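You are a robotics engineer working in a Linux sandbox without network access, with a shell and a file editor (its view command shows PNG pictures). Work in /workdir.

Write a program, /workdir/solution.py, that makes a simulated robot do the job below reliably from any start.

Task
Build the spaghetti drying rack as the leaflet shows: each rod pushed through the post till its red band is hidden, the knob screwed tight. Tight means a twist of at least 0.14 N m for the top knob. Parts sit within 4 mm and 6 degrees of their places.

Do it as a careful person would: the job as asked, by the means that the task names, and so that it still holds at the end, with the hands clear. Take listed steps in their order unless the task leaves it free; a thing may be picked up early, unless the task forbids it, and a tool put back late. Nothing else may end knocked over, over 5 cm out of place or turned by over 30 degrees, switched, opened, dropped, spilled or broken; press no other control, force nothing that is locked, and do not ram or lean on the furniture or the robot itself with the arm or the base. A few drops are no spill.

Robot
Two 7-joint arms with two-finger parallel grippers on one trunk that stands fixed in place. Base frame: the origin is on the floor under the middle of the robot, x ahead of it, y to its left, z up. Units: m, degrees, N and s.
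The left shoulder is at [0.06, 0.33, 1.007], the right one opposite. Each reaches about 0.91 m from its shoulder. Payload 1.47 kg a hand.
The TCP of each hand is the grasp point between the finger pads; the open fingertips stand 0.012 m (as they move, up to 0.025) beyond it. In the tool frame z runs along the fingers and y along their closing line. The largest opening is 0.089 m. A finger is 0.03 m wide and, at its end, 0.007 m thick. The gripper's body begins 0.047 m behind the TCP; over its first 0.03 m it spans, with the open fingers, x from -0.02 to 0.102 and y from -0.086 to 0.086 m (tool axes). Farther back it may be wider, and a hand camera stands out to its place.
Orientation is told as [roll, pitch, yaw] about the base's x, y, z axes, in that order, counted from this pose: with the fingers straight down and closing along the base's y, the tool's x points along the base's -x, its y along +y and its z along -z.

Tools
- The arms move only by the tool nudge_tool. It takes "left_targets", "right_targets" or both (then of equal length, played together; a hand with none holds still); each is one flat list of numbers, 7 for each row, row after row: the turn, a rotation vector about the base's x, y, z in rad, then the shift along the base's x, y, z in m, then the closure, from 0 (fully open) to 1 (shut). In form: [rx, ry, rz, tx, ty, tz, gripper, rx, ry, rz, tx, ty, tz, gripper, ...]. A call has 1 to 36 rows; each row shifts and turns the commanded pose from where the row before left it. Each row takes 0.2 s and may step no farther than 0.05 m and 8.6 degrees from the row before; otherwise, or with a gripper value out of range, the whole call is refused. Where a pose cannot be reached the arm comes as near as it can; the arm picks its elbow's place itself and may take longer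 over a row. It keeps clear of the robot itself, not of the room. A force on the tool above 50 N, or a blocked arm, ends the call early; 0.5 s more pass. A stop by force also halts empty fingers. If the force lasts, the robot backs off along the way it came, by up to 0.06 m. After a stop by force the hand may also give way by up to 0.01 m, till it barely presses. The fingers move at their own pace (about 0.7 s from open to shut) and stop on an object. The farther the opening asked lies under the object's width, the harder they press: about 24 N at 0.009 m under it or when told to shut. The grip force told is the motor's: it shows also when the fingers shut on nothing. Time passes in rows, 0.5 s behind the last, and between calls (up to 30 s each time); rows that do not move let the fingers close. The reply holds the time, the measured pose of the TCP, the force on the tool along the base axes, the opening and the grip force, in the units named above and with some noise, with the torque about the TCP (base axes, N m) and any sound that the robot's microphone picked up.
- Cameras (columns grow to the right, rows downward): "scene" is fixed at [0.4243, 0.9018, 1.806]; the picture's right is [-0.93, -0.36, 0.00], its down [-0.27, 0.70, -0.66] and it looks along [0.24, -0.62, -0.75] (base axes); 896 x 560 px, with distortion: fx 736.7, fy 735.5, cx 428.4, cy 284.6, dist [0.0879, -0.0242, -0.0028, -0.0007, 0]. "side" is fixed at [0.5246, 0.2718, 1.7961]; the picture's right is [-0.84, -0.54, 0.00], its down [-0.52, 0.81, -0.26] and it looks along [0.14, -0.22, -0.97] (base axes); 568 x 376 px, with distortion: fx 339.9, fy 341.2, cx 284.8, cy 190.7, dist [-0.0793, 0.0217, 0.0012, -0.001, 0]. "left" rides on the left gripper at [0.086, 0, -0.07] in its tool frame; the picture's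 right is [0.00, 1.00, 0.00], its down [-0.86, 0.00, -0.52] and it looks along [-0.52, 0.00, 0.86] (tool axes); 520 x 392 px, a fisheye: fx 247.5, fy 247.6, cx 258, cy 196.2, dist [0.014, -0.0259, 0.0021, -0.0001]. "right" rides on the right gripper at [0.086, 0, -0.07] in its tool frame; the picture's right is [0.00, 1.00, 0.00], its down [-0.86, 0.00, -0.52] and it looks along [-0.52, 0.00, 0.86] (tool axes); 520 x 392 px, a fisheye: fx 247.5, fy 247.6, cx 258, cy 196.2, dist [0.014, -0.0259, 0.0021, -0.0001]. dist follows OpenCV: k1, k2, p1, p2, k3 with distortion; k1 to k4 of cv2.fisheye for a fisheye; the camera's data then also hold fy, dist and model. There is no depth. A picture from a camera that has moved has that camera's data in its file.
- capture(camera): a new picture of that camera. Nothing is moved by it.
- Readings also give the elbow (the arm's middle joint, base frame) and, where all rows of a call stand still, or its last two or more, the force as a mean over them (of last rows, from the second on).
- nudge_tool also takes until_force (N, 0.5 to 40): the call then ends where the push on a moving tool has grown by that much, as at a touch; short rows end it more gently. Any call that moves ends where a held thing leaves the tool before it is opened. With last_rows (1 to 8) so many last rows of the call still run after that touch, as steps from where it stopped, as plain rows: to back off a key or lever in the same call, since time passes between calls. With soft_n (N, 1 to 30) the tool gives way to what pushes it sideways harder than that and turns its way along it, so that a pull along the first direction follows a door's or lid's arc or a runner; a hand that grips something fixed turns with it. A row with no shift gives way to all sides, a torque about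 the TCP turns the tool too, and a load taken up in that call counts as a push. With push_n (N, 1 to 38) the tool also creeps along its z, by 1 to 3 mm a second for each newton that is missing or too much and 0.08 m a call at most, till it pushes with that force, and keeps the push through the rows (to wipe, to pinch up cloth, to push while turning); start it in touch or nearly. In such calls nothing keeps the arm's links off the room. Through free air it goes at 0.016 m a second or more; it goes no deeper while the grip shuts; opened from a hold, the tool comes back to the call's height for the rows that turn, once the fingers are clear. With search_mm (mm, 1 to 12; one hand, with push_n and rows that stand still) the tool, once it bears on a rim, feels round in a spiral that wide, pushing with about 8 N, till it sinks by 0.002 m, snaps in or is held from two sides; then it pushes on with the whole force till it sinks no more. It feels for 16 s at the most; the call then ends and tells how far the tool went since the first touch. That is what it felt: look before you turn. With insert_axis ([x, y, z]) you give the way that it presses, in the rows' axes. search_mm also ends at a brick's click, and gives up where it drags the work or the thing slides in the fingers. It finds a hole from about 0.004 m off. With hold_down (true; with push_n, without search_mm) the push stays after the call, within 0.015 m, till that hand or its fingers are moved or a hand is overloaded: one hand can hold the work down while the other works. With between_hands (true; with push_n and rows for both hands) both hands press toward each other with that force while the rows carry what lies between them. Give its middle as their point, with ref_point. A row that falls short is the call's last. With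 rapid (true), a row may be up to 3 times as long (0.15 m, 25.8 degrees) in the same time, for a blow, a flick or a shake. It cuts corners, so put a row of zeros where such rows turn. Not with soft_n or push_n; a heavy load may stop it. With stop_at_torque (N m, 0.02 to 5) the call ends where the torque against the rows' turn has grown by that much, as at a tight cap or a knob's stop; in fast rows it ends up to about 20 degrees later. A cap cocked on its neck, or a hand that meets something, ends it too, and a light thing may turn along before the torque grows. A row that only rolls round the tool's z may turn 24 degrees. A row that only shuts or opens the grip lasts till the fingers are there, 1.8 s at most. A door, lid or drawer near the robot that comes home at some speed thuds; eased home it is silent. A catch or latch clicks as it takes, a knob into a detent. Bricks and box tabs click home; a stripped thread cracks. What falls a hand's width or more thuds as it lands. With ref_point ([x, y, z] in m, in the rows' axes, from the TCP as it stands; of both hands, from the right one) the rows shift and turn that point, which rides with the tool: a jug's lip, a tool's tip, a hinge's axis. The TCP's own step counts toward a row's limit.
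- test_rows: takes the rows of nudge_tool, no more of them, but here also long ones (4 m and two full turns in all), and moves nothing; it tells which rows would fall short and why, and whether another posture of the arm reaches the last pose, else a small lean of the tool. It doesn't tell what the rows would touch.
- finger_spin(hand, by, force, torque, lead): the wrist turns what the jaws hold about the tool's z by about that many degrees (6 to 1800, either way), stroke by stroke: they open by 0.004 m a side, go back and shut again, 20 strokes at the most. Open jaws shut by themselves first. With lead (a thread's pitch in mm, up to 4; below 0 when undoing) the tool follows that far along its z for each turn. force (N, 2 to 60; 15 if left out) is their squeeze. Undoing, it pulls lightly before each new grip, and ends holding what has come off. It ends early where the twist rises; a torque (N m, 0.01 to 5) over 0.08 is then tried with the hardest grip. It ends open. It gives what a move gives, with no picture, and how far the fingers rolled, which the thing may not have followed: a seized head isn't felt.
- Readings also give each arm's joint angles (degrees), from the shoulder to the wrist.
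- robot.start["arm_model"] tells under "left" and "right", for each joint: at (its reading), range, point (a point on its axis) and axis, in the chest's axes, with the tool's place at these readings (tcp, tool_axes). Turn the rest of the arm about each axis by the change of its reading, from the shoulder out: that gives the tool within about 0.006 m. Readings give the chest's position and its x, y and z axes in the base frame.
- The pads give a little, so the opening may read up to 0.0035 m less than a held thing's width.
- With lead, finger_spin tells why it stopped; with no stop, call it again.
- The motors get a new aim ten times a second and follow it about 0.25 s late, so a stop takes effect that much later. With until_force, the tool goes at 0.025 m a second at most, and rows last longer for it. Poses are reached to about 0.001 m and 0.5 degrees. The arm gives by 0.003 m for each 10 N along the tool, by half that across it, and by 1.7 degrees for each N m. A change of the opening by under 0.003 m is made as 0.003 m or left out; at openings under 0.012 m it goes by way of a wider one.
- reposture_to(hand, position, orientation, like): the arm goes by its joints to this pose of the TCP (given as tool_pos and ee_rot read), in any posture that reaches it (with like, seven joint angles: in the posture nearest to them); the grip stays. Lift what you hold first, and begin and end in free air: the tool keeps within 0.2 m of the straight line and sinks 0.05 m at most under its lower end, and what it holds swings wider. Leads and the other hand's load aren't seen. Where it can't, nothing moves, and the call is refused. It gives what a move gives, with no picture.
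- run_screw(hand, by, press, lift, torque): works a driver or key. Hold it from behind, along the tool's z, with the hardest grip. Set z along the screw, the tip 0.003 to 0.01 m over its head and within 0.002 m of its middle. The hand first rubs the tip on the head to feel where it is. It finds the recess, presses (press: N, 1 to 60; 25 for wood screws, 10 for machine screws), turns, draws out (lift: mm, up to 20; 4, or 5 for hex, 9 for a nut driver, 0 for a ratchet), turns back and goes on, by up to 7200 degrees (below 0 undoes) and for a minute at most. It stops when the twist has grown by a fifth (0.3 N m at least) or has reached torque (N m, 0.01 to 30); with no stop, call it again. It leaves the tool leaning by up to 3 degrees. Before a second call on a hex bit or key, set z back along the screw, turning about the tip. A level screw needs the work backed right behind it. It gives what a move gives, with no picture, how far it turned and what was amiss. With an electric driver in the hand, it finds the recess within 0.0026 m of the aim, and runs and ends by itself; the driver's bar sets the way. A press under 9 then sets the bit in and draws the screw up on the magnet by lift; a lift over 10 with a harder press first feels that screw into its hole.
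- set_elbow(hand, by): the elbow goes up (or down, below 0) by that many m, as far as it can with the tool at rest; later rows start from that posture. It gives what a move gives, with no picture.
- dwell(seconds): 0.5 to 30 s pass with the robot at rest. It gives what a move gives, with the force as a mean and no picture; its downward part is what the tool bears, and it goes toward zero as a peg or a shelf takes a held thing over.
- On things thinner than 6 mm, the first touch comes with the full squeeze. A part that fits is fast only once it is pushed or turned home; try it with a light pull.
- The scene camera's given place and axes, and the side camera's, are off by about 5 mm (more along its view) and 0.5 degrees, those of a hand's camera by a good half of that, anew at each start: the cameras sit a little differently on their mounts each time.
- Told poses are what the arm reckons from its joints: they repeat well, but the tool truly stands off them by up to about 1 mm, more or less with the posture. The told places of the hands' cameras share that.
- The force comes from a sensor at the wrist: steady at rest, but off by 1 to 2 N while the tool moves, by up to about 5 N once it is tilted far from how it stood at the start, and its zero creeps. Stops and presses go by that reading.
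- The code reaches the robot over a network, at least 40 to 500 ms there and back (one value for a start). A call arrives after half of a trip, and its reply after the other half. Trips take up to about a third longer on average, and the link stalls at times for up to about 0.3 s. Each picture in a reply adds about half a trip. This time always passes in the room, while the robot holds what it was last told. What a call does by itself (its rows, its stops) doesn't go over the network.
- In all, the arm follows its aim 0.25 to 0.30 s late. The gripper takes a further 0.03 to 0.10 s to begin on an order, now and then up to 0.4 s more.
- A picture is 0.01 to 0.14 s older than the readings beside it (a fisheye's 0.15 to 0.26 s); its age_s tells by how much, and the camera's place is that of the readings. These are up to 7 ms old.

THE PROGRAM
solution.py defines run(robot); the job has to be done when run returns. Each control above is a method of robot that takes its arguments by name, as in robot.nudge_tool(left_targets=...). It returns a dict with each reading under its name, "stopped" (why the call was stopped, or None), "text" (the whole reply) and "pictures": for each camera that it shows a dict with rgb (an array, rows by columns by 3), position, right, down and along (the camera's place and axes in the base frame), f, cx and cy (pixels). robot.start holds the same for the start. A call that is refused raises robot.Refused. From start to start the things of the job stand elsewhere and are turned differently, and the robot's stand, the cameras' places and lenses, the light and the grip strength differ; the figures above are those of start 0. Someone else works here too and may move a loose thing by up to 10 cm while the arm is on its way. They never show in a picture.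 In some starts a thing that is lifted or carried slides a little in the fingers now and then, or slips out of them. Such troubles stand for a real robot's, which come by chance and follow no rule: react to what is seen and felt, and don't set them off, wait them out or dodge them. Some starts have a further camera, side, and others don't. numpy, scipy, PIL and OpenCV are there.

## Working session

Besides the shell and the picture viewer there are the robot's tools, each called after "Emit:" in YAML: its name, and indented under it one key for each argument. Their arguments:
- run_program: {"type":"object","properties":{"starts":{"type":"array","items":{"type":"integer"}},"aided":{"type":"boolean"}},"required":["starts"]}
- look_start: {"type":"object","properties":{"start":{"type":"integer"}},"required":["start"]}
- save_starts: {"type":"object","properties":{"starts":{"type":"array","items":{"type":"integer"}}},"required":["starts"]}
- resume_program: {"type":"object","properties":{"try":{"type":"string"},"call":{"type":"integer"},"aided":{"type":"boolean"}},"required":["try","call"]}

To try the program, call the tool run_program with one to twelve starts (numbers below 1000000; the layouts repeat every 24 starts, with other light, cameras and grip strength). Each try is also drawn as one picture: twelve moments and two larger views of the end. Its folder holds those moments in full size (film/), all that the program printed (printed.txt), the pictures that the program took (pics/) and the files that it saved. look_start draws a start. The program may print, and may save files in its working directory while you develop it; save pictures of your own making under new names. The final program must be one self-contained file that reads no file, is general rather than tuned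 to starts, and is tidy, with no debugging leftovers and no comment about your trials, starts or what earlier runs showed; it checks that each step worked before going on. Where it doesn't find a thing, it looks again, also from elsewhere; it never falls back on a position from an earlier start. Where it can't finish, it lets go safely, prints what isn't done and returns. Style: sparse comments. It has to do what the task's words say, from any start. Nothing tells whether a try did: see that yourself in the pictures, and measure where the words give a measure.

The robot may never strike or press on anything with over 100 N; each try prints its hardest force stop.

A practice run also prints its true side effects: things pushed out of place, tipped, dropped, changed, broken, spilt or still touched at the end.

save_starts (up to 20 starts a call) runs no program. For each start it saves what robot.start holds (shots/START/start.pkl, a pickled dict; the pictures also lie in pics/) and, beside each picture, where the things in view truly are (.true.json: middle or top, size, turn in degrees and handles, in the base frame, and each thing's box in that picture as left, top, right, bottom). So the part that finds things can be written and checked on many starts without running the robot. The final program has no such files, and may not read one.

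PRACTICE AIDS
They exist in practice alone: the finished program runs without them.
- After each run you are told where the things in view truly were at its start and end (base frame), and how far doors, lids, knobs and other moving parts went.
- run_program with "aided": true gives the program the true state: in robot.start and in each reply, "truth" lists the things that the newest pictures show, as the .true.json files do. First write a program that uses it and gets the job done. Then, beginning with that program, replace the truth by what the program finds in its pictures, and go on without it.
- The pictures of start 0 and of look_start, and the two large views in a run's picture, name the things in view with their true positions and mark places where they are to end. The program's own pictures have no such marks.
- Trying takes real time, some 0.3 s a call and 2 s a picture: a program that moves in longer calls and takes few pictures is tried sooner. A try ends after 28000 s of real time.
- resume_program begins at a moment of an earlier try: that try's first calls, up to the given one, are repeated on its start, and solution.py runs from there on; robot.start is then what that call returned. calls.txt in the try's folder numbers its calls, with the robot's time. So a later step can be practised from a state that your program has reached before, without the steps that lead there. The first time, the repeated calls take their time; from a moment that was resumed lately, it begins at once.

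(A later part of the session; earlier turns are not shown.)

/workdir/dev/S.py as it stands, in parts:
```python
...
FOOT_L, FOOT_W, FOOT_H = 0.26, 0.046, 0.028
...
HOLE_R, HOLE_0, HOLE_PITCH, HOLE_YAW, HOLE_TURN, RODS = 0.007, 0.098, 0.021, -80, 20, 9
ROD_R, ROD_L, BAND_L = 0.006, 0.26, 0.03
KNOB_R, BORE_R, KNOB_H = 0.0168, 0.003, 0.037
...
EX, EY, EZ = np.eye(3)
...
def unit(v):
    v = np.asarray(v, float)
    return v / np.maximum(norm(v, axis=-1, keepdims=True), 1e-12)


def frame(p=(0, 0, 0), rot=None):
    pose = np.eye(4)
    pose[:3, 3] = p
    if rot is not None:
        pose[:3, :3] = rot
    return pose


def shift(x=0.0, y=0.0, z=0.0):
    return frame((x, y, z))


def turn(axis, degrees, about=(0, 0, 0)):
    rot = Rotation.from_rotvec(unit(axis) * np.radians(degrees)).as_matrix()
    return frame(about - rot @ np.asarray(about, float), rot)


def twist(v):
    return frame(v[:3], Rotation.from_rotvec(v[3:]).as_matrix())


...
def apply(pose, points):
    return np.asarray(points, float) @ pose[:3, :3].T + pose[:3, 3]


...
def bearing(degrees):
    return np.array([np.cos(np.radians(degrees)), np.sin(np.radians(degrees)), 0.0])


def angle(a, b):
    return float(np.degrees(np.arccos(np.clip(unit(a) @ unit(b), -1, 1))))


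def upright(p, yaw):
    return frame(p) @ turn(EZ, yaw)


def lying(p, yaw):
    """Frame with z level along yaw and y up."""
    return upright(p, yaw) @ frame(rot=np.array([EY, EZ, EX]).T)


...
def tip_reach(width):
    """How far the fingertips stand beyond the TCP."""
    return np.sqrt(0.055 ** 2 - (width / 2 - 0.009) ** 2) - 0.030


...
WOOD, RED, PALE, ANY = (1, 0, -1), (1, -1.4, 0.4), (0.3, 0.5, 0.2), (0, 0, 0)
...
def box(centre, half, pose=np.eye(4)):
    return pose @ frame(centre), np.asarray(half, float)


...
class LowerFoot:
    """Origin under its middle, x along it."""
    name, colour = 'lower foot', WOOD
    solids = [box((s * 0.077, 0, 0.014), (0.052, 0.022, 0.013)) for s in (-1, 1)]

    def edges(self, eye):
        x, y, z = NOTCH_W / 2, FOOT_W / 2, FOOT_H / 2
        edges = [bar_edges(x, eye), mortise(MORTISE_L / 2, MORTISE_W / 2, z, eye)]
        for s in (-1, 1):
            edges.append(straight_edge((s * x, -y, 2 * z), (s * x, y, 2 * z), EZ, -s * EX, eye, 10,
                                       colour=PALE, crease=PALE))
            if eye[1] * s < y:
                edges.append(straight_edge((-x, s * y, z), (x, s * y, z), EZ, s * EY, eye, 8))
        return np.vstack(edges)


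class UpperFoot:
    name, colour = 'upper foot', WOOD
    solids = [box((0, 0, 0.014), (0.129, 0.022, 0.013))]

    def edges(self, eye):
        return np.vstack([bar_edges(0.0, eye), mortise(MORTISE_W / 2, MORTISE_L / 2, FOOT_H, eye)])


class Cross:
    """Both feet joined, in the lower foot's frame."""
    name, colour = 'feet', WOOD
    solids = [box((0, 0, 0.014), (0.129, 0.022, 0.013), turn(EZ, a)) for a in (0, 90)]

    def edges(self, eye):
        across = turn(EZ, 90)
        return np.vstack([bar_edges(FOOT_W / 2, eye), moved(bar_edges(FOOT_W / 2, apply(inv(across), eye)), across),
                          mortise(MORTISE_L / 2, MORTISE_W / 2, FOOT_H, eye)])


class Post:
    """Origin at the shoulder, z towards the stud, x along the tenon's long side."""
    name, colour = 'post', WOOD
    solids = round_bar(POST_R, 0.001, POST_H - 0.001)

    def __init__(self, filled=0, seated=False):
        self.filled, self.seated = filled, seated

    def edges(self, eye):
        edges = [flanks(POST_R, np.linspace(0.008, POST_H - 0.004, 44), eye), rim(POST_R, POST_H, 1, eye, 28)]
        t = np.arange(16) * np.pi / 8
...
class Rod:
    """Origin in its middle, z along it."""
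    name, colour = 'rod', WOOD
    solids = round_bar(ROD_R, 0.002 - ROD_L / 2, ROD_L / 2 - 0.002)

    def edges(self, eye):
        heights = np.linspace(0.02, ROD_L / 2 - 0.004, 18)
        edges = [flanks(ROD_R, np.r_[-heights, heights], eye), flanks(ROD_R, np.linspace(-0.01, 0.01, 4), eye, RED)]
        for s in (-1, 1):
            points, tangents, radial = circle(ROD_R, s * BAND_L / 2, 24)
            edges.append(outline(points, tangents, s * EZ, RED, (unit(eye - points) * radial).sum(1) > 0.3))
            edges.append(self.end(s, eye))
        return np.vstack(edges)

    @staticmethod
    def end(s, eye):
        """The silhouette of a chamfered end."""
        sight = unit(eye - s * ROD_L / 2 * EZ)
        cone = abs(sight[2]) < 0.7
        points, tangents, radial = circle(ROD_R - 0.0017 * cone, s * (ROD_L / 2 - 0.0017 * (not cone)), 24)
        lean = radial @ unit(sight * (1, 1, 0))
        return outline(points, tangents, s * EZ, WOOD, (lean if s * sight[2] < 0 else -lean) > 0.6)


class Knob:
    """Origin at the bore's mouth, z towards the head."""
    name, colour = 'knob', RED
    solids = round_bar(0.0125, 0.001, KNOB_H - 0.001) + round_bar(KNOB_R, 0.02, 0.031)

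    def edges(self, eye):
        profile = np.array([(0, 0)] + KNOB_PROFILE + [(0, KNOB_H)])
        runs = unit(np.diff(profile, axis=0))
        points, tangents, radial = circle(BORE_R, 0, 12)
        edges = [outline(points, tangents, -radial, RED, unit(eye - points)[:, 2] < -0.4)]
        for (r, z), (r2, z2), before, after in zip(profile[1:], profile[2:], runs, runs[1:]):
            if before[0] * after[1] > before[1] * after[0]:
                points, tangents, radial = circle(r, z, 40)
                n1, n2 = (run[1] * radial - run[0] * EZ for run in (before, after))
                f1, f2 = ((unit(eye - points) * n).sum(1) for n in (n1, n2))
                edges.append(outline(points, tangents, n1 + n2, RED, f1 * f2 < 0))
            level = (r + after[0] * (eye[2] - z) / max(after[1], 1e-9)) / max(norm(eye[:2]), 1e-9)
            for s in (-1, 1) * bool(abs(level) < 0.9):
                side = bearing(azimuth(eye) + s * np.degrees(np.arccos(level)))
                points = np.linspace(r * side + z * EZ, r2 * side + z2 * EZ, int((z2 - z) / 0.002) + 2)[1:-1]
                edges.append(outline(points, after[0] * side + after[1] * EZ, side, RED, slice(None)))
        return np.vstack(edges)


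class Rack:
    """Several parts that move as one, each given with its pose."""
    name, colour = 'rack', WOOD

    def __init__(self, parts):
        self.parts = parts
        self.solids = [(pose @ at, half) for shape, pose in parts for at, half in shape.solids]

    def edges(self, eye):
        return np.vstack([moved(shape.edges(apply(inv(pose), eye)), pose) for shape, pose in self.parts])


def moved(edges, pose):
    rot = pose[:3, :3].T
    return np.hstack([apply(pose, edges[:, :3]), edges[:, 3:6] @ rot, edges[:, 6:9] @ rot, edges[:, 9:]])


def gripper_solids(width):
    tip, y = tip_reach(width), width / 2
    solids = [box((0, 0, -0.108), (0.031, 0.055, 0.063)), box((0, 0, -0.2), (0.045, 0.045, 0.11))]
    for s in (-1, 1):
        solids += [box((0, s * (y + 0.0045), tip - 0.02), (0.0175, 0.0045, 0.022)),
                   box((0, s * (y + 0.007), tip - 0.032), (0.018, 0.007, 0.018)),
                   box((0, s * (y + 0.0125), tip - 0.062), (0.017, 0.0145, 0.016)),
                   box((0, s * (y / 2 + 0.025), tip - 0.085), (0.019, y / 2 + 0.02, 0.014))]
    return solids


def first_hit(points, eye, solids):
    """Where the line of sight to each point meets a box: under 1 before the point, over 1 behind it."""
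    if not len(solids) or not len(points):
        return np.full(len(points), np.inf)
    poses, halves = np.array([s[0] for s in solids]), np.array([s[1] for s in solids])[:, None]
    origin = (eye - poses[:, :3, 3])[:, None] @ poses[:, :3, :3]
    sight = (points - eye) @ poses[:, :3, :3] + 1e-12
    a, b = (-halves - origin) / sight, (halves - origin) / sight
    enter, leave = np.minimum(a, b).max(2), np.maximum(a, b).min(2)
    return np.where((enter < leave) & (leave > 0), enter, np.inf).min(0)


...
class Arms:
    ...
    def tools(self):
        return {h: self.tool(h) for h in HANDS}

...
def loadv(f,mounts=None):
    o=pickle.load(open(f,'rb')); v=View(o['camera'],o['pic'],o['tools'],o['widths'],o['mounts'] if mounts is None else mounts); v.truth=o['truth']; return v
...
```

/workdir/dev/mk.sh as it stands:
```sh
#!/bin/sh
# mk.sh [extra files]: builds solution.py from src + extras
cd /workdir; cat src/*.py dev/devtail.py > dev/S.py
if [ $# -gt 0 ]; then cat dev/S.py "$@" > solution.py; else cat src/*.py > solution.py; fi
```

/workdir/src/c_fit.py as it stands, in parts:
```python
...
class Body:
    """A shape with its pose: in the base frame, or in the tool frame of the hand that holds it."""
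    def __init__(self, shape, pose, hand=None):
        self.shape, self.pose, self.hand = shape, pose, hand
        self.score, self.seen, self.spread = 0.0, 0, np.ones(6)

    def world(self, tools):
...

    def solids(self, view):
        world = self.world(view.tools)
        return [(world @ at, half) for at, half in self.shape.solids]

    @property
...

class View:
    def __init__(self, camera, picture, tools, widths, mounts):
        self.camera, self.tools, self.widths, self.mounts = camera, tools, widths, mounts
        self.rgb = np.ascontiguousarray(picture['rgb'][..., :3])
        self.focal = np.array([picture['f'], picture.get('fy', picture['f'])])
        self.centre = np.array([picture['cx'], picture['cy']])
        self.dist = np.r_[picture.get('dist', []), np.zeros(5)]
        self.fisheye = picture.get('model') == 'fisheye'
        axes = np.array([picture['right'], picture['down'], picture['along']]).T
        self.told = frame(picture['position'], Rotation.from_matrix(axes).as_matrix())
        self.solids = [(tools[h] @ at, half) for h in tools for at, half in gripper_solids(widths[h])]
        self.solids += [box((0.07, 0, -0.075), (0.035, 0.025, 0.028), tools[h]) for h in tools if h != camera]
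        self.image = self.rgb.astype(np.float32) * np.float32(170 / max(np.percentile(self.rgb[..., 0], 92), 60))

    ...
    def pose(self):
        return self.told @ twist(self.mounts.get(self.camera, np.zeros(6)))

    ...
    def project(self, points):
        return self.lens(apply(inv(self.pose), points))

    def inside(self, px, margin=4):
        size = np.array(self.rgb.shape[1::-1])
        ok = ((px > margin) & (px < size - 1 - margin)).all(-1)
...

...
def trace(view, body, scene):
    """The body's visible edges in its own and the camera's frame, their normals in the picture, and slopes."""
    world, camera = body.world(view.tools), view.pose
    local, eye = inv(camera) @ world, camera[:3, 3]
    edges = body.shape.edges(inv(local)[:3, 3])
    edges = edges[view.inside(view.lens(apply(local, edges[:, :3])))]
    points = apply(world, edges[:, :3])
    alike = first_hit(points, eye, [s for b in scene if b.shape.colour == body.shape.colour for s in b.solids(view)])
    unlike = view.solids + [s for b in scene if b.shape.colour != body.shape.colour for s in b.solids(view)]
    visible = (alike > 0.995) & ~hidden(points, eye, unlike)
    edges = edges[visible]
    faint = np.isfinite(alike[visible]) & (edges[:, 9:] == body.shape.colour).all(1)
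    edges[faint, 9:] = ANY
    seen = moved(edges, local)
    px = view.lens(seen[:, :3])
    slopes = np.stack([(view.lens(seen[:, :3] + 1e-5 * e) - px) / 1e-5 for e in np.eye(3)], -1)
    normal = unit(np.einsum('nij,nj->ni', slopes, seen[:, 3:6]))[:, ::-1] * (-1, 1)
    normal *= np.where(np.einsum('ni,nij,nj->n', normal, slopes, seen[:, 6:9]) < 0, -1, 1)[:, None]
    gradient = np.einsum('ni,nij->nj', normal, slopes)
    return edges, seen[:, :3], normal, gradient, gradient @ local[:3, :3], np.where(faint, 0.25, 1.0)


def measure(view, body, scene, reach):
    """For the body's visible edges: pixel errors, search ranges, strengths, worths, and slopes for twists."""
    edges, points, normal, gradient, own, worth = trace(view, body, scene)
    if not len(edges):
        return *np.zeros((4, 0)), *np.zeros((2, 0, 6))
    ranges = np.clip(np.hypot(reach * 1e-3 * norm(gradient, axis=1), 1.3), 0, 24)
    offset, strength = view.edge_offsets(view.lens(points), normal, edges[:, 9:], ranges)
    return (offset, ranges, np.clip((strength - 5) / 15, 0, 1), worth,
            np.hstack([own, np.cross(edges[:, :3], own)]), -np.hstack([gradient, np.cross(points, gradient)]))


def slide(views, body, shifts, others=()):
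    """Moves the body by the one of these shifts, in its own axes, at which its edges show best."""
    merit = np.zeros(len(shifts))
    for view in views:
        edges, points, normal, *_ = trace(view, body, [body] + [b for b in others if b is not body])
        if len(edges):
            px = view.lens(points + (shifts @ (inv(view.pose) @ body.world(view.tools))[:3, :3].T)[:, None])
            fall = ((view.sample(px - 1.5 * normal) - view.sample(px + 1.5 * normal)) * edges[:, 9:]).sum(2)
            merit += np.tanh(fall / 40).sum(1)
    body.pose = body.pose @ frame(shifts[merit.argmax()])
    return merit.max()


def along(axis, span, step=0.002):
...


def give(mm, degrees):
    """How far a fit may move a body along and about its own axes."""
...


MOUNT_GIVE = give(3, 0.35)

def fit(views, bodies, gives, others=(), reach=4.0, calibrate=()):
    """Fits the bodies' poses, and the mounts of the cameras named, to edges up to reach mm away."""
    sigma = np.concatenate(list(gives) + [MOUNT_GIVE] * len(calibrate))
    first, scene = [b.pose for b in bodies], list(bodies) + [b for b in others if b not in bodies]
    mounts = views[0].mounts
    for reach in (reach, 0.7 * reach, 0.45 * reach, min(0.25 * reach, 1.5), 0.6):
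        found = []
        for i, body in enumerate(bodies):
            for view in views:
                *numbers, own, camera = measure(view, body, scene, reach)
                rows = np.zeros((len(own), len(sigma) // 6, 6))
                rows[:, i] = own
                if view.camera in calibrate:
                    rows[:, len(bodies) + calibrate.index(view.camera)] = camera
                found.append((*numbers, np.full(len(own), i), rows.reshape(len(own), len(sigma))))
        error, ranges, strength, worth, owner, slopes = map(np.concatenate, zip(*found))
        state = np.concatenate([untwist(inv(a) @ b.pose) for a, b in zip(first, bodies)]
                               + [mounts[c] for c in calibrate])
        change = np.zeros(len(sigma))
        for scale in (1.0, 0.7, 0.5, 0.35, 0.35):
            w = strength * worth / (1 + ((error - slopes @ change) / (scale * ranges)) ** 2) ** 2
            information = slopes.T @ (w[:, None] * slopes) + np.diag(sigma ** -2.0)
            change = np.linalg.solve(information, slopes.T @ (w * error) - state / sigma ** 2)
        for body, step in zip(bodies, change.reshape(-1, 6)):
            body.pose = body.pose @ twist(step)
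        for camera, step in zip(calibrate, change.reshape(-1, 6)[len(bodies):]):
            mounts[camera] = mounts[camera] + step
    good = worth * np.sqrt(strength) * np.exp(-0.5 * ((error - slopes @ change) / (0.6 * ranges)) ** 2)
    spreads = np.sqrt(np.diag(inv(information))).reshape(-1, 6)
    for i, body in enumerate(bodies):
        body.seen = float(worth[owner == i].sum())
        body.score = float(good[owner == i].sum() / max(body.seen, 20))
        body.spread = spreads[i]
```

```bash
cd /workdir; python - <<'EOF'
s=open('src/c_fit.py').read()
s=s.replace('''        self.score, self.seen, self.spread = 0.0, 0, np.ones(6)
''','''        self.score = 0.0
''')
s=s.replace('''    def solids(self, view):
        world = self.world(view.tools)
        return [(world @ at, half) for at, half in self.shape.solids]
''','''    def solids(self, tools):
        return placed(self.world(tools), self.shape.solids)

    def pivot(self):
        """The frame, on the body, in which fits move it: its own, or the pads' if it is held."""
        return np.eye(4) if self.hand is None else inv(self.pose) @ shift(z=0.018)
''')
s=s.replace('''        self.solids = [(tools[h] @ at, half) for h in tools for at, half in gripper_solids(widths[h])]
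        self.solids += [box((0.07, 0, -0.075), (0.035, 0.025, 0.028), tools[h]) for h in tools if h != camera]
''','''        self.solids = [(at, half + 0.002) for h in tools
                       for at, half in placed(tools[h], gripper_solids(widths[h]) + [HAND_CAMERA] * (h != camera))]
''')
s=s.replace('''    alike = first_hit(points, eye, [s for b in scene if b.shape.colour == body.shape.colour for s in b.solids(view)])
    unlike = view.solids + [s for b in scene if b.shape.colour != body.shape.colour for s in b.solids(view)]
''','''    alike = first_hit(points, eye, solids_of([b for b in scene if b.shape.colour == body.shape.colour], view.tools))
    unlike = view.solids + solids_of([b for b in scene if b.shape.colour != body.shape.colour], view.tools)
''')
s=s.replace('''class View:''','''def solids_of(bodies, tools):
    return [solid for body in bodies for solid in body.solids(tools)]


class View:''')
s=s.replace('''    return edges, seen[:, :3], normal, gradient, gradient @ local[:3, :3], np.where(faint, 0.25, 1.0)
''','''    return seen[:, :3], edges[:, 9:], normal, gradient, np.where(faint, 0.25, 1.0)
''')
s=s.replace('''"""The body's visible edges in its own and the camera's frame, their normals in the picture, and slopes."""''','''"""The body's visible edges: points in the camera's frame, colours, normals in the picture, slopes, worths."""''')
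s=s.replace('''    edges, points, normal, gradient, own, worth = trace(view, body, scene)
    if not len(edges):''','''    points, colour, normal, gradient, worth = trace(view, body, scene)
    if not len(points):''')
s=s.replace('''normal, edges[:, 9:], ranges)
    return (offset, ranges, np.clip((strength - 5) / 15, 0, 1), worth,
            np.hstack([own, np.cross(edges[:, :3], own)]), -np.hstack([gradient, np.cross(points, gradient)]))''','''normal, colour, ranges)
    pivot = inv(view.pose) @ body.world(view.tools) @ body.pivot()
    own = gradient @ pivot[:3, :3]
    return (offset, ranges, np.clip((strength - 5) / 15, 0, 1), worth,
            np.hstack([own, np.cross(apply(inv(pivot), points), own)]),
            -np.hstack([gradient, np.cross(points, gradient)]))''')
s=s.replace('''        edges, points, normal, *_ = trace(view, body, [body] + [b for b in others if b is not body])
        if len(edges):''','''        points, colour, normal, *_ = trace(view, body, [body] + [b for b in others if b is not body])
        if len(points):''').replace('''1.5 * normal)) * edges[:, 9:]).sum(2)''','''1.5 * normal)) * colour).sum(2)''')
a=s.index('def fit(')
s=s[:a]+'''def fit(views, bodies, gives, others=(), reach=4.0, calibrate=()):
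    """Fits the bodies' poses, and the mounts of the cameras named, to edges up to reach mm away."""
    sigma = np.concatenate(list(gives) + [MOUNT_GIVE] * len(calibrate))
    scene, mounts = list(bodies) + [b for b in others if b not in bodies], views[0].mounts
    state = np.concatenate([np.zeros(6 * len(bodies))] + [mounts[c] for c in calibrate])
    for reach in (reach, 0.7 * reach, 0.45 * reach, min(0.25 * reach, 1.5), 0.6):
        found = []
        for i, body in enumerate(bodies):
            for view in views:
                *numbers, own, camera = measure(view, body, scene, reach)
                rows = np.zeros((len(own), len(sigma) // 6, 6))
                rows[:, i] = own
                if view.camera in calibrate:
                    rows[:, len(bodies) + calibrate.index(view.camera)] = camera
                found.append((*numbers, np.full(len(own), i), rows.reshape(len(own), len(sigma))))
        error, ranges, strength, worth, owner, slopes = map(np.concatenate, zip(*found))
        change = np.zeros(len(sigma))
        for scale in (1.0, 0.7, 0.5, 0.35, 0.35):
            w = strength * worth / (1 + ((error - slopes @ change) / (scale * ranges)) ** 2) ** 2
            information = slopes.T @ (w[:, None] * slopes) + np.diag(sigma ** -2.0)
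            change = np.linalg.solve(information, slopes.T @ (w * error) - state / sigma ** 2)
        state = state + change
        for body, step in zip(bodies, change.reshape(-1, 6)):
            body.pose = body.pose @ body.pivot() @ twist(step) @ inv(body.pivot())
        mounts.update(zip(calibrate, state.reshape(-1, 6)[len(bodies):]))
    good = worth * np.sqrt(strength) * np.exp(-0.5 * ((error - slopes @ change) / (0.6 * ranges)) ** 2)
    for i, body in enumerate(bodies):
        body.score = float(good[owner == i].sum() / max(worth[owner == i].sum(), 20))
'''
open('src/c_fit.py','w').write(s)

s=open('src/b_shapes.py').read()
a=s.index('class Rack:'); b=s.index('def moved(')
s=s[:a]+s[b:]
a=s.index('def gripper_solids'); b=s.index('def first_hit')
s=s[:a]+'''def placed(pose, solids):
    return [(pose @ at, half) for at, half in solids]


HAND_CAMERA = box((0.07, 0, -0.1), (0.034, 0.024, 0.053))


def gripper_solids(width):
    tip, y = tip_reach(width), width / 2
    solids = [box((0, 0, -0.108), (0.03, 0.053, 0.061)), box((0, 0, -0.2), (0.045, 0.045, 0.11))]
    for s in (-1, 1):
        solids += [box((0, s * (y + 0.0035), tip - 0.02), (0.015, 0.0035, 0.02)),
                   box((0, s * (y + 0.006), tip - 0.034), (0.016, 0.006, 0.016)),
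                   box((0, s * (y + 0.0125), tip - 0.062), (0.015, 0.0125, 0.014)),
                   box((0, s * (y / 2 + 0.025), tip - 0.085), (0.017, y / 2 + 0.018, 0.012))]
    return solids


def gap(first, second):
    """A lower bound on the distance between two sets of boxes."""
    if not len(first) or not len(second):
        return np.inf
    a, b = np.broadcast_arrays(np.array([s[0] for s in first])[:, None], np.array([s[0] for s in second]))
    half_a, half_b = np.array([s[1] for s in first])[:, None, :, None], np.array([s[1] for s in second])[:, :, None]
    u, v = a[..., :3, :3], b[..., :3, :3]
    crosses = np.cross(u.swapaxes(2, 3)[:, :, :, None], v.swapaxes(2, 3)[:, :, None]).reshape(*a.shape[:2], 9, 3)
    axes = np.concatenate([u.swapaxes(2, 3), v.swapaxes(2, 3), unit(crosses)], 2)
    return float((abs(axes @ (b - a)[..., :3, 3:]) - abs(axes @ u) @ half_a - abs(axes @ v) @ half_b).max(2).min())


'''+s[b:]
open('src/b_shapes.py','w').write(s)
s=open('dev/devtail.py').read()
s=s.replace(",b.seen","")
open('dev/devtail.py','w').write(s)
EOF
cat > src/d_find.py <<'EOF'


# ---------------------------------------------------------------- finding the parts

CELL = 0.003
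GRID = np.stack(np.meshgrid(np.arange(0.35, 1.1, CELL), np.arange(-0.75, 0.75, CELL), 0, indexing='ij'), -1)[:, :, 0]
YAWS = range(0, 180, 3)


def top_down(view, z, known=(), step=1):
    """The picture laid on the level plane at z; nan where that is out of sight or a known body is seen."""
    points, coarse = GRID[::step, ::step] + z * EZ, GRID[::4, ::4] + z * EZ
    px = view.project(points)
    covered = first_hit(coarse.reshape(-1, 3), view.pose[:3, 3], view.solids + solids_of(known, view.tools)) < np.inf
    covered = cv2.resize(covered.reshape(coarse.shape[:2]).astype(np.float32), points.shape[1::-1])
    return np.where((view.inside(px) & (covered < 0.2))[..., None], view.sample(px), np.nan).astype(np.float32)


def woodness(colour):
    return np.clip((colour[..., 0] - colour[..., 2]) / 60, 0, 1) * np.clip(colour[..., 1] / 140, 0, 1)


def redness(colour):
    return np.clip(3 * (colour[..., 0] - 2 * colour[..., 1] + colour[..., 2]) / (colour.sum(-1) + 30), 0, 1)


def agreed(views, z, quality, known=()):
    """How much of a quality the plane at z has in all the views that show it."""
    return np.nan_to_num(np.fmin.reduce([quality(top_down(view, z, known)) for view in views]))


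def part_level(views):
    """The height at which the views agree best on where there is wood."""
    def agreement(z):
        maps = np.array([woodness(top_down(view, z, step=2)) for view in views]) > 0.6
        return (maps.sum(0) >= 2).sum() + 2 * maps.all(0).sum()
    coarse = max(np.arange(0.62, 0.9, 0.03), key=agreement)
    return max(coarse + np.arange(-0.02, 0.021, 0.005), key=agreement)


def bare_table(views, z):
    """The cells at which some view shows the colour that prevails ahead of the robot."""
    maps = np.array([cv2.blur(top_down(view, z), (1, 1)) for view in views])
    tints = (maps / (maps.sum(-1, keepdims=True) + 10))[..., :2]
    ahead = tints[:, (abs(GRID[..., 0] - 0.7) < 0.15) & (abs(GRID[..., 1]) < 0.6)]
    bare = np.zeros(GRID.shape[:2], bool)
    for tint, sample in zip(tints, ahead):
        sample = sample[np.isfinite(sample[:, 0])]
        cool = sample[sample[:, 0] < sample[:, 1]]
        if len(cool) > 0.15 * len(sample):
            usual = np.median(cool, 0)
            bare |= (tint[..., 1] - tint[..., 0]) > 0.55 * (usual[1] - usual[0])
    bare = cv2.medianBlur(bare.astype(np.uint8), 5)
    return cv2.morphologyEx(bare, cv2.MORPH_CLOSE, np.ones((5, 5))) > 0


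def footprint(body, margin):
    """The cells under a body."""
    cells = np.zeros(GRID.shape[:2], bool)
    for at, half in placed(body.pose, body.shape.solids):
        cells |= (abs(apply(inv(at), GRID + at[2, 3] * EZ)) < half + margin).all(-1)
    return cells


def bar_scores(image, length, width, margin, yaws=YAWS):
    """For each yaw and cell, how much brighter a rectangle there is than its border."""
    r = np.arange(-int(length / 2 / CELL) - 8, int(length / 2 / CELL) + 9) * CELL
    offsets, scores = np.stack(np.meshgrid(r, r, 0, indexing='ij'), -1)[:, :, 0], []
    for yaw in yaws:
        u, v = abs(offsets @ bearing(yaw)) - length / 2, abs(offsets @ bearing(yaw + 90)) - width / 2
        inner = np.clip(0.5 - np.maximum(u, v) / CELL, 0, 1)
        sides, ends = (u < 0) & (v > CELL / 2) & (v < margin), (v < 0) & (u > CELL / 2) & (u < margin)
        kernel = inner / inner.sum() - 0.7 * sides / sides.sum() - 0.3 * ends / ends.sum()
        scores.append(cv2.filter2D(image, -1, kernel))
    return np.array(scores)


def peaks(scores, length, width, count, least):
    """The best places and yaws, each more than a length or a width from the others."""
    best, which = scores.max(0), scores.argmax(0)
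    for _ in range(count):
        i = np.unravel_index(best.argmax(), best.shape)
        if best[i] < least:
            return
        yaw, away = YAWS[which[i]], GRID - GRID[i]
        best[(abs(away @ bearing(yaw)) < length) & (abs(away @ bearing(yaw + 90)) < width)] = -1
        yield GRID[i], yaw


def best_of(bodies):
    return max(bodies, key=lambda body: body.score, default=None)


def foot_at(views, shape, point, yaw, known):
    foot = Body(shape, upright(point - FOOT_H * EZ, yaw))
    fit(views, [foot], [give((12, 12, 8), (0.5, 3, 5))], known, reach=10)
    slide(views, foot, along(EX, 0.03), known)
    fit(views, [foot], [give(6, (1, 3, 3))], known)
    return foot


def post_at(views, point, yaw, known):
    """Tries the post both ways round and at every roll."""
    line = Body(Post(RODS), lying(point, yaw) @ shift(z=-0.13))
    fit(views, [line], [give((12, 8, 12), (3, 5, 12))], known, reach=10)
    ways = [line.pose, line.pose @ turn(EY, 180, (0, 0, 0.13))]
    posts = [Body(Post(), way @ turn(EZ, roll)) for way in ways for roll in range(-90, 90, 15)]
    post = max(posts, key=lambda body: slide(views, body, along(EZ, 0.05), known))
    fit(views, [post], [give(4, (2, 2, 10))], known)
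    return post


def knob_at(views, point, known):
    """Tries the knob standing, on its head and on its side."""
    middle = shift(z=-KNOB_H / 2)
    ways = [frame(point), frame(point) @ turn(EX, 180)] + [lying(point, yaw) for yaw in range(0, 360, 30)]
    knobs = [Body(Knob(), way @ middle) for way in ways]
    for knob in knobs:
        fit(views, [knob], [give(8, (8, 8, 0.1))], known, reach=8)
    return best_of(knobs)


def find_bars(views, table, shapes, known):
    """Finds the feet and the post; a shape that is not seen is left out."""
    level, candidates, found = table + FOOT_H, [], []
    wood = cv2.morphologyEx(agreed(views, level, woodness, known), cv2.MORPH_CLOSE, np.ones((4, 4)))
    for point, yaw in peaks(bar_scores(wood, 0.27, 0.041, 0.012), 0.16, 0.03, 8, 0.1):
        point = point + level * EZ
        for shape in shapes:
            if isinstance(shape, Post):
                candidates.append(post_at(views, point, yaw, known))
            else:
                candidates += [foot_at(views, shape, point, yaw + turned, known)
                               for turned in ((0, 90) if isinstance(shape, Cross) else (0,))]
    for body in sorted(candidates, key=lambda body: -body.score):
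        taken = any(body.shape.name == other.shape.name or same_place(body, other) for other in found)
        if body.score > 0.5 and not taken:
            found.append(body)
    return found


def same_place(a, b):
    centres = [np.mean([at[:3, 3] for at, _ in placed(body.pose, body.shape.solids)], 0) for body in (a, b)]
    return norm(centres[0] - centres[1]) < 0.025 and angle(*(body.pose[:3, body.shape.axis] for body in (a, b))) % 160 < 20


def find_rods(views, table, known):
    rods = []
    for view in views:
        colour = np.nan_to_num(top_down(view, table + 0.02, known))
        bands = bar_scores(redness(colour), BAND_L, 2 * ROD_R, 0.009)
        sticks = bar_scores(woodness(colour), ROD_L, 2 * ROD_R, 0.009)
        for point, yaw in peaks(np.sqrt(np.clip(bands, 0, 1) * np.clip(sticks, 0, 1)), 0.03, 0.009, 14, 0.12):
            rod = Body(Rod(), lying(point + (table + 0.02) * EZ, yaw))
            fit([view], [rod], [give((5, 8, 5), (3, 3, 0.1))], known, reach=6)
            fit([view], [rod], [give((2, 4, 2), (2, 1, 0.1))], known, reach=2)
            sight = unit(rod.at - view.pose[:3, 3])
            if rod.score > 0.55 and all(norm(np.cross(other.at - rod.at, sight)) > 0.011 for other in rods):
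                rods.append(rod)
    return rods


def find_knob(views, table, known):
    level = table + 0.022
    blobs = bar_scores(agreed(views, level, redness, known), 0.028, 0.028, 0.015, yaws=[0])
    knob = best_of(knob_at(views, point + level * EZ, known) for point, _ in peaks(blobs, 0.03, 0.03, 3, 0.15))
    return knob if knob and knob.score > 0.45 else None
EOF
python - <<'EOF'
s=open('/workdir/src/b_shapes.py').read()
for n,ax in (("'lower foot', WOOD",0),("'upper foot', WOOD",0),("'feet', WOOD",0),("'post', WOOD",2),("'rod', WOOD",2),("'knob', RED",2)):
    s=s.replace("name, colour = "+n,"name, colour, axis = "+n+f", {ax}")
open('/workdir/src/b_shapes.py','w').write(s)
EOF
sh dev/mk.sh; cat > dev/t9.py <<'EOF'
from S import *
import glob,sys
ims=[]
for s in (1,5,7,8,10,13,15,16,18,19,21,23):
    d=f'/workdir/runs/017_start{s}/'
    vs=[loadv(d+f'v00{i}.pkl',{c:np.zeros(6) for c in ('left','right','scene')}) for i in (1,2,3)]
    t0=time.time(); lv=part_level(vs); tb=lv-.03; t1=time.time()
    rods=find_rods([vs[1],vs[0]],tb,[]); t2=time.time()
    bars=find_bars(vs,tb,[LowerFoot(),UpperFoot(),Post()],rods); t3=time.time()
    kn=find_knob(vs,tb,rods+bars); t4=time.time()
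    T=vs[2].truth
    def err(b,n):
        c=apply(b.pose,(0,0,{'post':.134,'knob':.0185,'rod':0}.get(b.shape.name,.014)))
        return min((c-t['centre'] for t in T if n in t['name'] and 'centre' in t),key=norm)*1e3
    print(s,f'{lv:.3f}',len(rods),'rods',np.round(min(r.score for r in rods),2),np.round(np.abs([err(r,'rod') for r in rods]).max(0)),[(b.shape.name[:2],round(b.score,2),round(norm(err(b,b.shape.name)))) for b in bars+[kn] if b],kn and np.round(kn.pose[2,2],2),f'{t1-t0:.1f} {t2-t1:.1f} {t3-t2:.1f} {t4-t3:.1f}')
    ims.append((bare_table(vs,.74)*255).astype(np.uint8)[::-1,::-1][::2,::2])
cv2.imwrite('v/a.png',np.vstack([np.hstack(ims[i:i+4]) for i in (0,4,8)]))
EOF
cd dev; python t9.py
```

```text
1 0.760 9 rods 0.85 [11.  5. 14.] [('up', 0.76, 9), ('po', 0.74, 8), ('lo', 0.57, 6), ('kn', 0.58, 13)] 0.99 1.1 1.9 3.8 1.2
5 0.680 4 rods 0.58 [77. 56. 93.] [('up', 0.56, 677)] None 0.9 1.9 3.6 1.1
7 0.770 9 rods 0.88 [2. 3. 5.] [('up', 0.97, 4), ('po', 0.89, 4), ('lo', 0.69, 3), ('kn', 0.74, 4)] -1.0 1.0 1.9 3.9 0.8
8 0.620 6 rods 0.56 [131.  76. 158.] [] None 0.9 1.8 3.7 0.1
10 0.770 9 rods 0.94 [1. 2. 1.] [('lo', 0.83, 4), ('up', 0.76, 5), ('po', 0.67, 12), ('kn', 0.6, 7)] 0.96 1.0 1.9 4.2 0.8
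13 0.620 10 rods 0.55 [ 89. 215. 159.] [] None 1.0 2.0 4.0 1.0
15 0.650 9 rods 0.56 [ 70. 106. 128.] [] None 1.1 1.9 4.4 0.5
16 0.680 7 rods 0.73 [50. 71. 97.] [] None 1.1 2.0 3.8 0.9
18 0.770 9 rods 0.94 [4. 6. 5.] [('up', 0.94, 7), ('po', 0.87, 9), ('lo', 0.72, 6), ('kn', 0.82, 8)] 0.02 1.0 2.2 4.4 1.2
19 0.745 15 rods 0.7 [21. 13. 32.] [('up', 0.88, 6), ('po', 0.85, 6), ('lo', 0.7, 10)] None 1.1 2.1 4.4 1.0
21 0.750 9 rods 0.63 [12. 11. 25.] [('up', 0.77, 24), ('lo', 0.63, 4), ('po', 0.58, 28), ('kn', 0.76, 23)] 1.0 1.1 2.0 4.5 1.2
23 0.740 9 rods 0.67 [10. 13. 33.] [('up', 0.94, 4), ('lo', 0.84, 3), ('kn', 0.51, 589)] 0.97 1.1 2.1 4.5 1.2
```

View /workdir/dev/v/a.png

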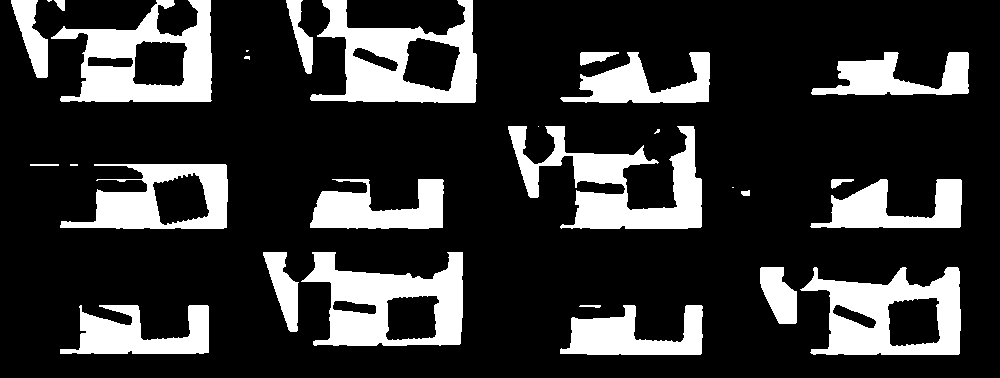

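```bash
cd /workdir; python - <<'EOF'
s=open('src/d_find.py').read()
a=s.index('def part_level'); b=s.index('def footprint')
s=s[:a]+'''def part_level(views):
    """The height at which the views agree best on where there is wood."""
    def agreement(z):
        maps = np.array([woodness(top_down(view, z, step=2)) for view in views]) ** 2
        maps = maps[:, np.isfinite(maps).sum(0) >= 2]
        return np.nanmin(maps, 0).sum() / np.nanmax(maps, 0).sum()
    coarse = max(np.arange(0.62, 0.9, 0.02), key=agreement)
    return max(coarse + np.arange(-0.015, 0.016, 0.005), key=agreement)


def bare_table(views, z):
    """The cells at which some view shows the table's green."""
    ahead = (abs(GRID[..., 0] - 0.7) < 0.2) & (abs(GRID[..., 1]) < 0.6)
    bare = np.zeros(GRID.shape[:2], bool)
    for view in views:
        colour = top_down(view, z)
        green = (colour[..., 1] - colour[..., 0]) / (colour.sum(-1) + 10)
        bare |= green > max(np.nanpercentile(np.r_[green[ahead], 0], 90) - 0.06, 0.02)
    bare = cv2.medianBlur(bare.astype(np.uint8), 5)
    return cv2.morphologyEx(bare, cv2.MORPH_CLOSE, np.ones((4, 4))) > 0


'''+s[b:]
open('src/d_find.py','w').write(s)
EOF
sh dev/mk.sh; cd dev; python t9.py; cat > t10.py <<'EOF'
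from S import *
for s in (1,5,7,8,10,13,15,16,18,19,21,23):
    d=f'/workdir/runs/017_start{s}/'; out=[]
    for i in (1,2,3):
        v=loadv(d+f'v00{i}.pkl'); c=top_down(v,.74); g=(c[...,1]-c[...,0])/(c.sum(-1)+10)
        ahead = (abs(GRID[..., 0] - 0.7) < 0.2) & (abs(GRID[..., 1]) < 0.6); floor=(GRID[...,0]<.44)&(abs(GRID[..., 1]) < 0.4)
        out.append(f"{np.nanpercentile(g[ahead],[70,90]).round(2)} fl {np.nanmedian(g[floor]):.2f}")
    print(s,out)
EOF
python t10.py
```

```text
1 0.765 9 rods 0.88 [7. 5. 6.] [('up', 0.76, 9), ('po', 0.74, 8), ('lo', 0.57, 6), ('kn', 0.67, 6)] 0.99 1.7 2.1 4.1 1.3
5 0.770 9 rods 0.95 [3. 3. 6.] [('po', 0.76, 11), ('up', 0.71, 13), ('lo', 0.67, 12), ('kn', 0.57, 636)] 0.07 1.2 2.0 4.1 1.1
7 0.770 9 rods 0.88 [2. 3. 5.] [('up', 0.97, 4), ('po', 0.89, 4), ('lo', 0.69, 3), ('kn', 0.74, 4)] -1.0 1.1 1.8 3.7 0.7
8 0.790 9 rods 0.95 [2. 4. 4.] [('up', 0.77, 24), ('po', 0.65, 30), ('lo', 0.59, 9), ('kn', 0.51, 18)] -0.99 1.1 1.8 3.8 1.2
10 0.770 9 rods 0.94 [1. 2. 1.] [('lo', 0.83, 4), ('up', 0.76, 5), ('po', 0.67, 12), ('kn', 0.6, 7)] 0.96 1.2 1.9 4.0 0.8
13 0.770 9 rods 0.93 [3. 4. 7.] [('lo', 0.85, 2), ('up', 0.83, 4), ('po', 0.7, 11), ('kn', 0.68, 6)] 1.0 1.2 1.9 3.9 1.2
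15 0.765 9 rods 0.94 [ 2.  1. 10.] [('po', 0.87, 13), ('up', 0.84, 17), ('lo', 0.61, 7), ('kn', 0.61, 18)] 1.0 1.2 1.8 4.0 1.2
16 0.760 9 rods 0.83 [4. 5. 3.] [('up', 0.73, 11), ('po', 0.72, 13), ('lo', 0.66, 10), ('kn', 0.8, 10)] 1.0 1.2 1.9 3.9 1.1
18 0.770 9 rods 0.94 [4. 6. 5.] [('up', 0.94, 7), ('po', 0.87, 9), ('lo', 0.72, 6), ('kn', 0.82, 8)] 0.02 1.1 1.9 4.0 1.2
19 0.780 9 rods 0.93 [6. 3. 4.] [('up', 0.88, 6), ('lo', 0.7, 10), ('po', 0.63, 15), ('kn', 0.6, 9)] -1.0 1.2 2.0 4.2 1.2
21 0.750 9 rods 0.63 [12. 11. 25.] [('up', 0.77, 24), ('lo', 0.63, 4), ('po', 0.58, 28), ('kn', 0.76, 23)] 1.0 1.0 1.9 3.9 1.1
23 0.765 9 rods 0.88 [3. 4. 3.] [('up', 0.92, 4), ('lo', 0.84, 3), ('po', 0.84, 6), ('kn', 0.68, 4)] 1.0 1.1 1.8 3.7 1.1
1 ['[0.07 0.08] fl -0.00', '[0.06 0.07] fl -0.01', '[0.07 0.08] fl -0.00']
5 ['[0.08 0.08] fl -0.00', '[0.07 0.08] fl 0.00', '[0.07 0.08] fl -0.01']
7 ['[0.06 0.07] fl -0.02', '[0.06 0.07] fl -0.01', '[0.05 0.06] fl -0.01']
8 ['[0.07 0.08] fl 0.00', '[0.07 0.08] fl 0.00', '[0.07 0.08] fl 0.01']
10 ['[0.07 0.08] fl -0.00', '[0.08 0.09] fl 0.01', '[0.08 0.09] fl 0.01']
13 ['[0.07 0.08] fl -0.00', '[0.07 0.08] fl 0.00', '[0.08 0.08] fl 0.00']
15 ['[0.05 0.06] fl -0.02', '[0.06 0.06] fl -0.01', '[0.06 0.07] fl -0.01']
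16 ['[0.07 0.08] fl 0.00', '[0.07 0.08] fl 0.01', '[0.07 0.08] fl 0.00']
18 ['[0.07 0.08] fl -0.01', '[0.05 0.06] fl -0.02', '[0.06 0.07] fl 0.00']
19 ['[0.06 0.07] fl -0.01', '[0.06 0.07] fl -0.01', '[0.07 0.08] fl -0.01']
21 ['[0.07 0.08] fl -0.01', '[0.08 0.08] fl 0.01', '[0.06 0.07] fl -0.00']
23 ['[0.07 0.08] fl -0.00', '[0.07 0.08] fl -0.00', '[0.07 0.08] fl -0.00']
```

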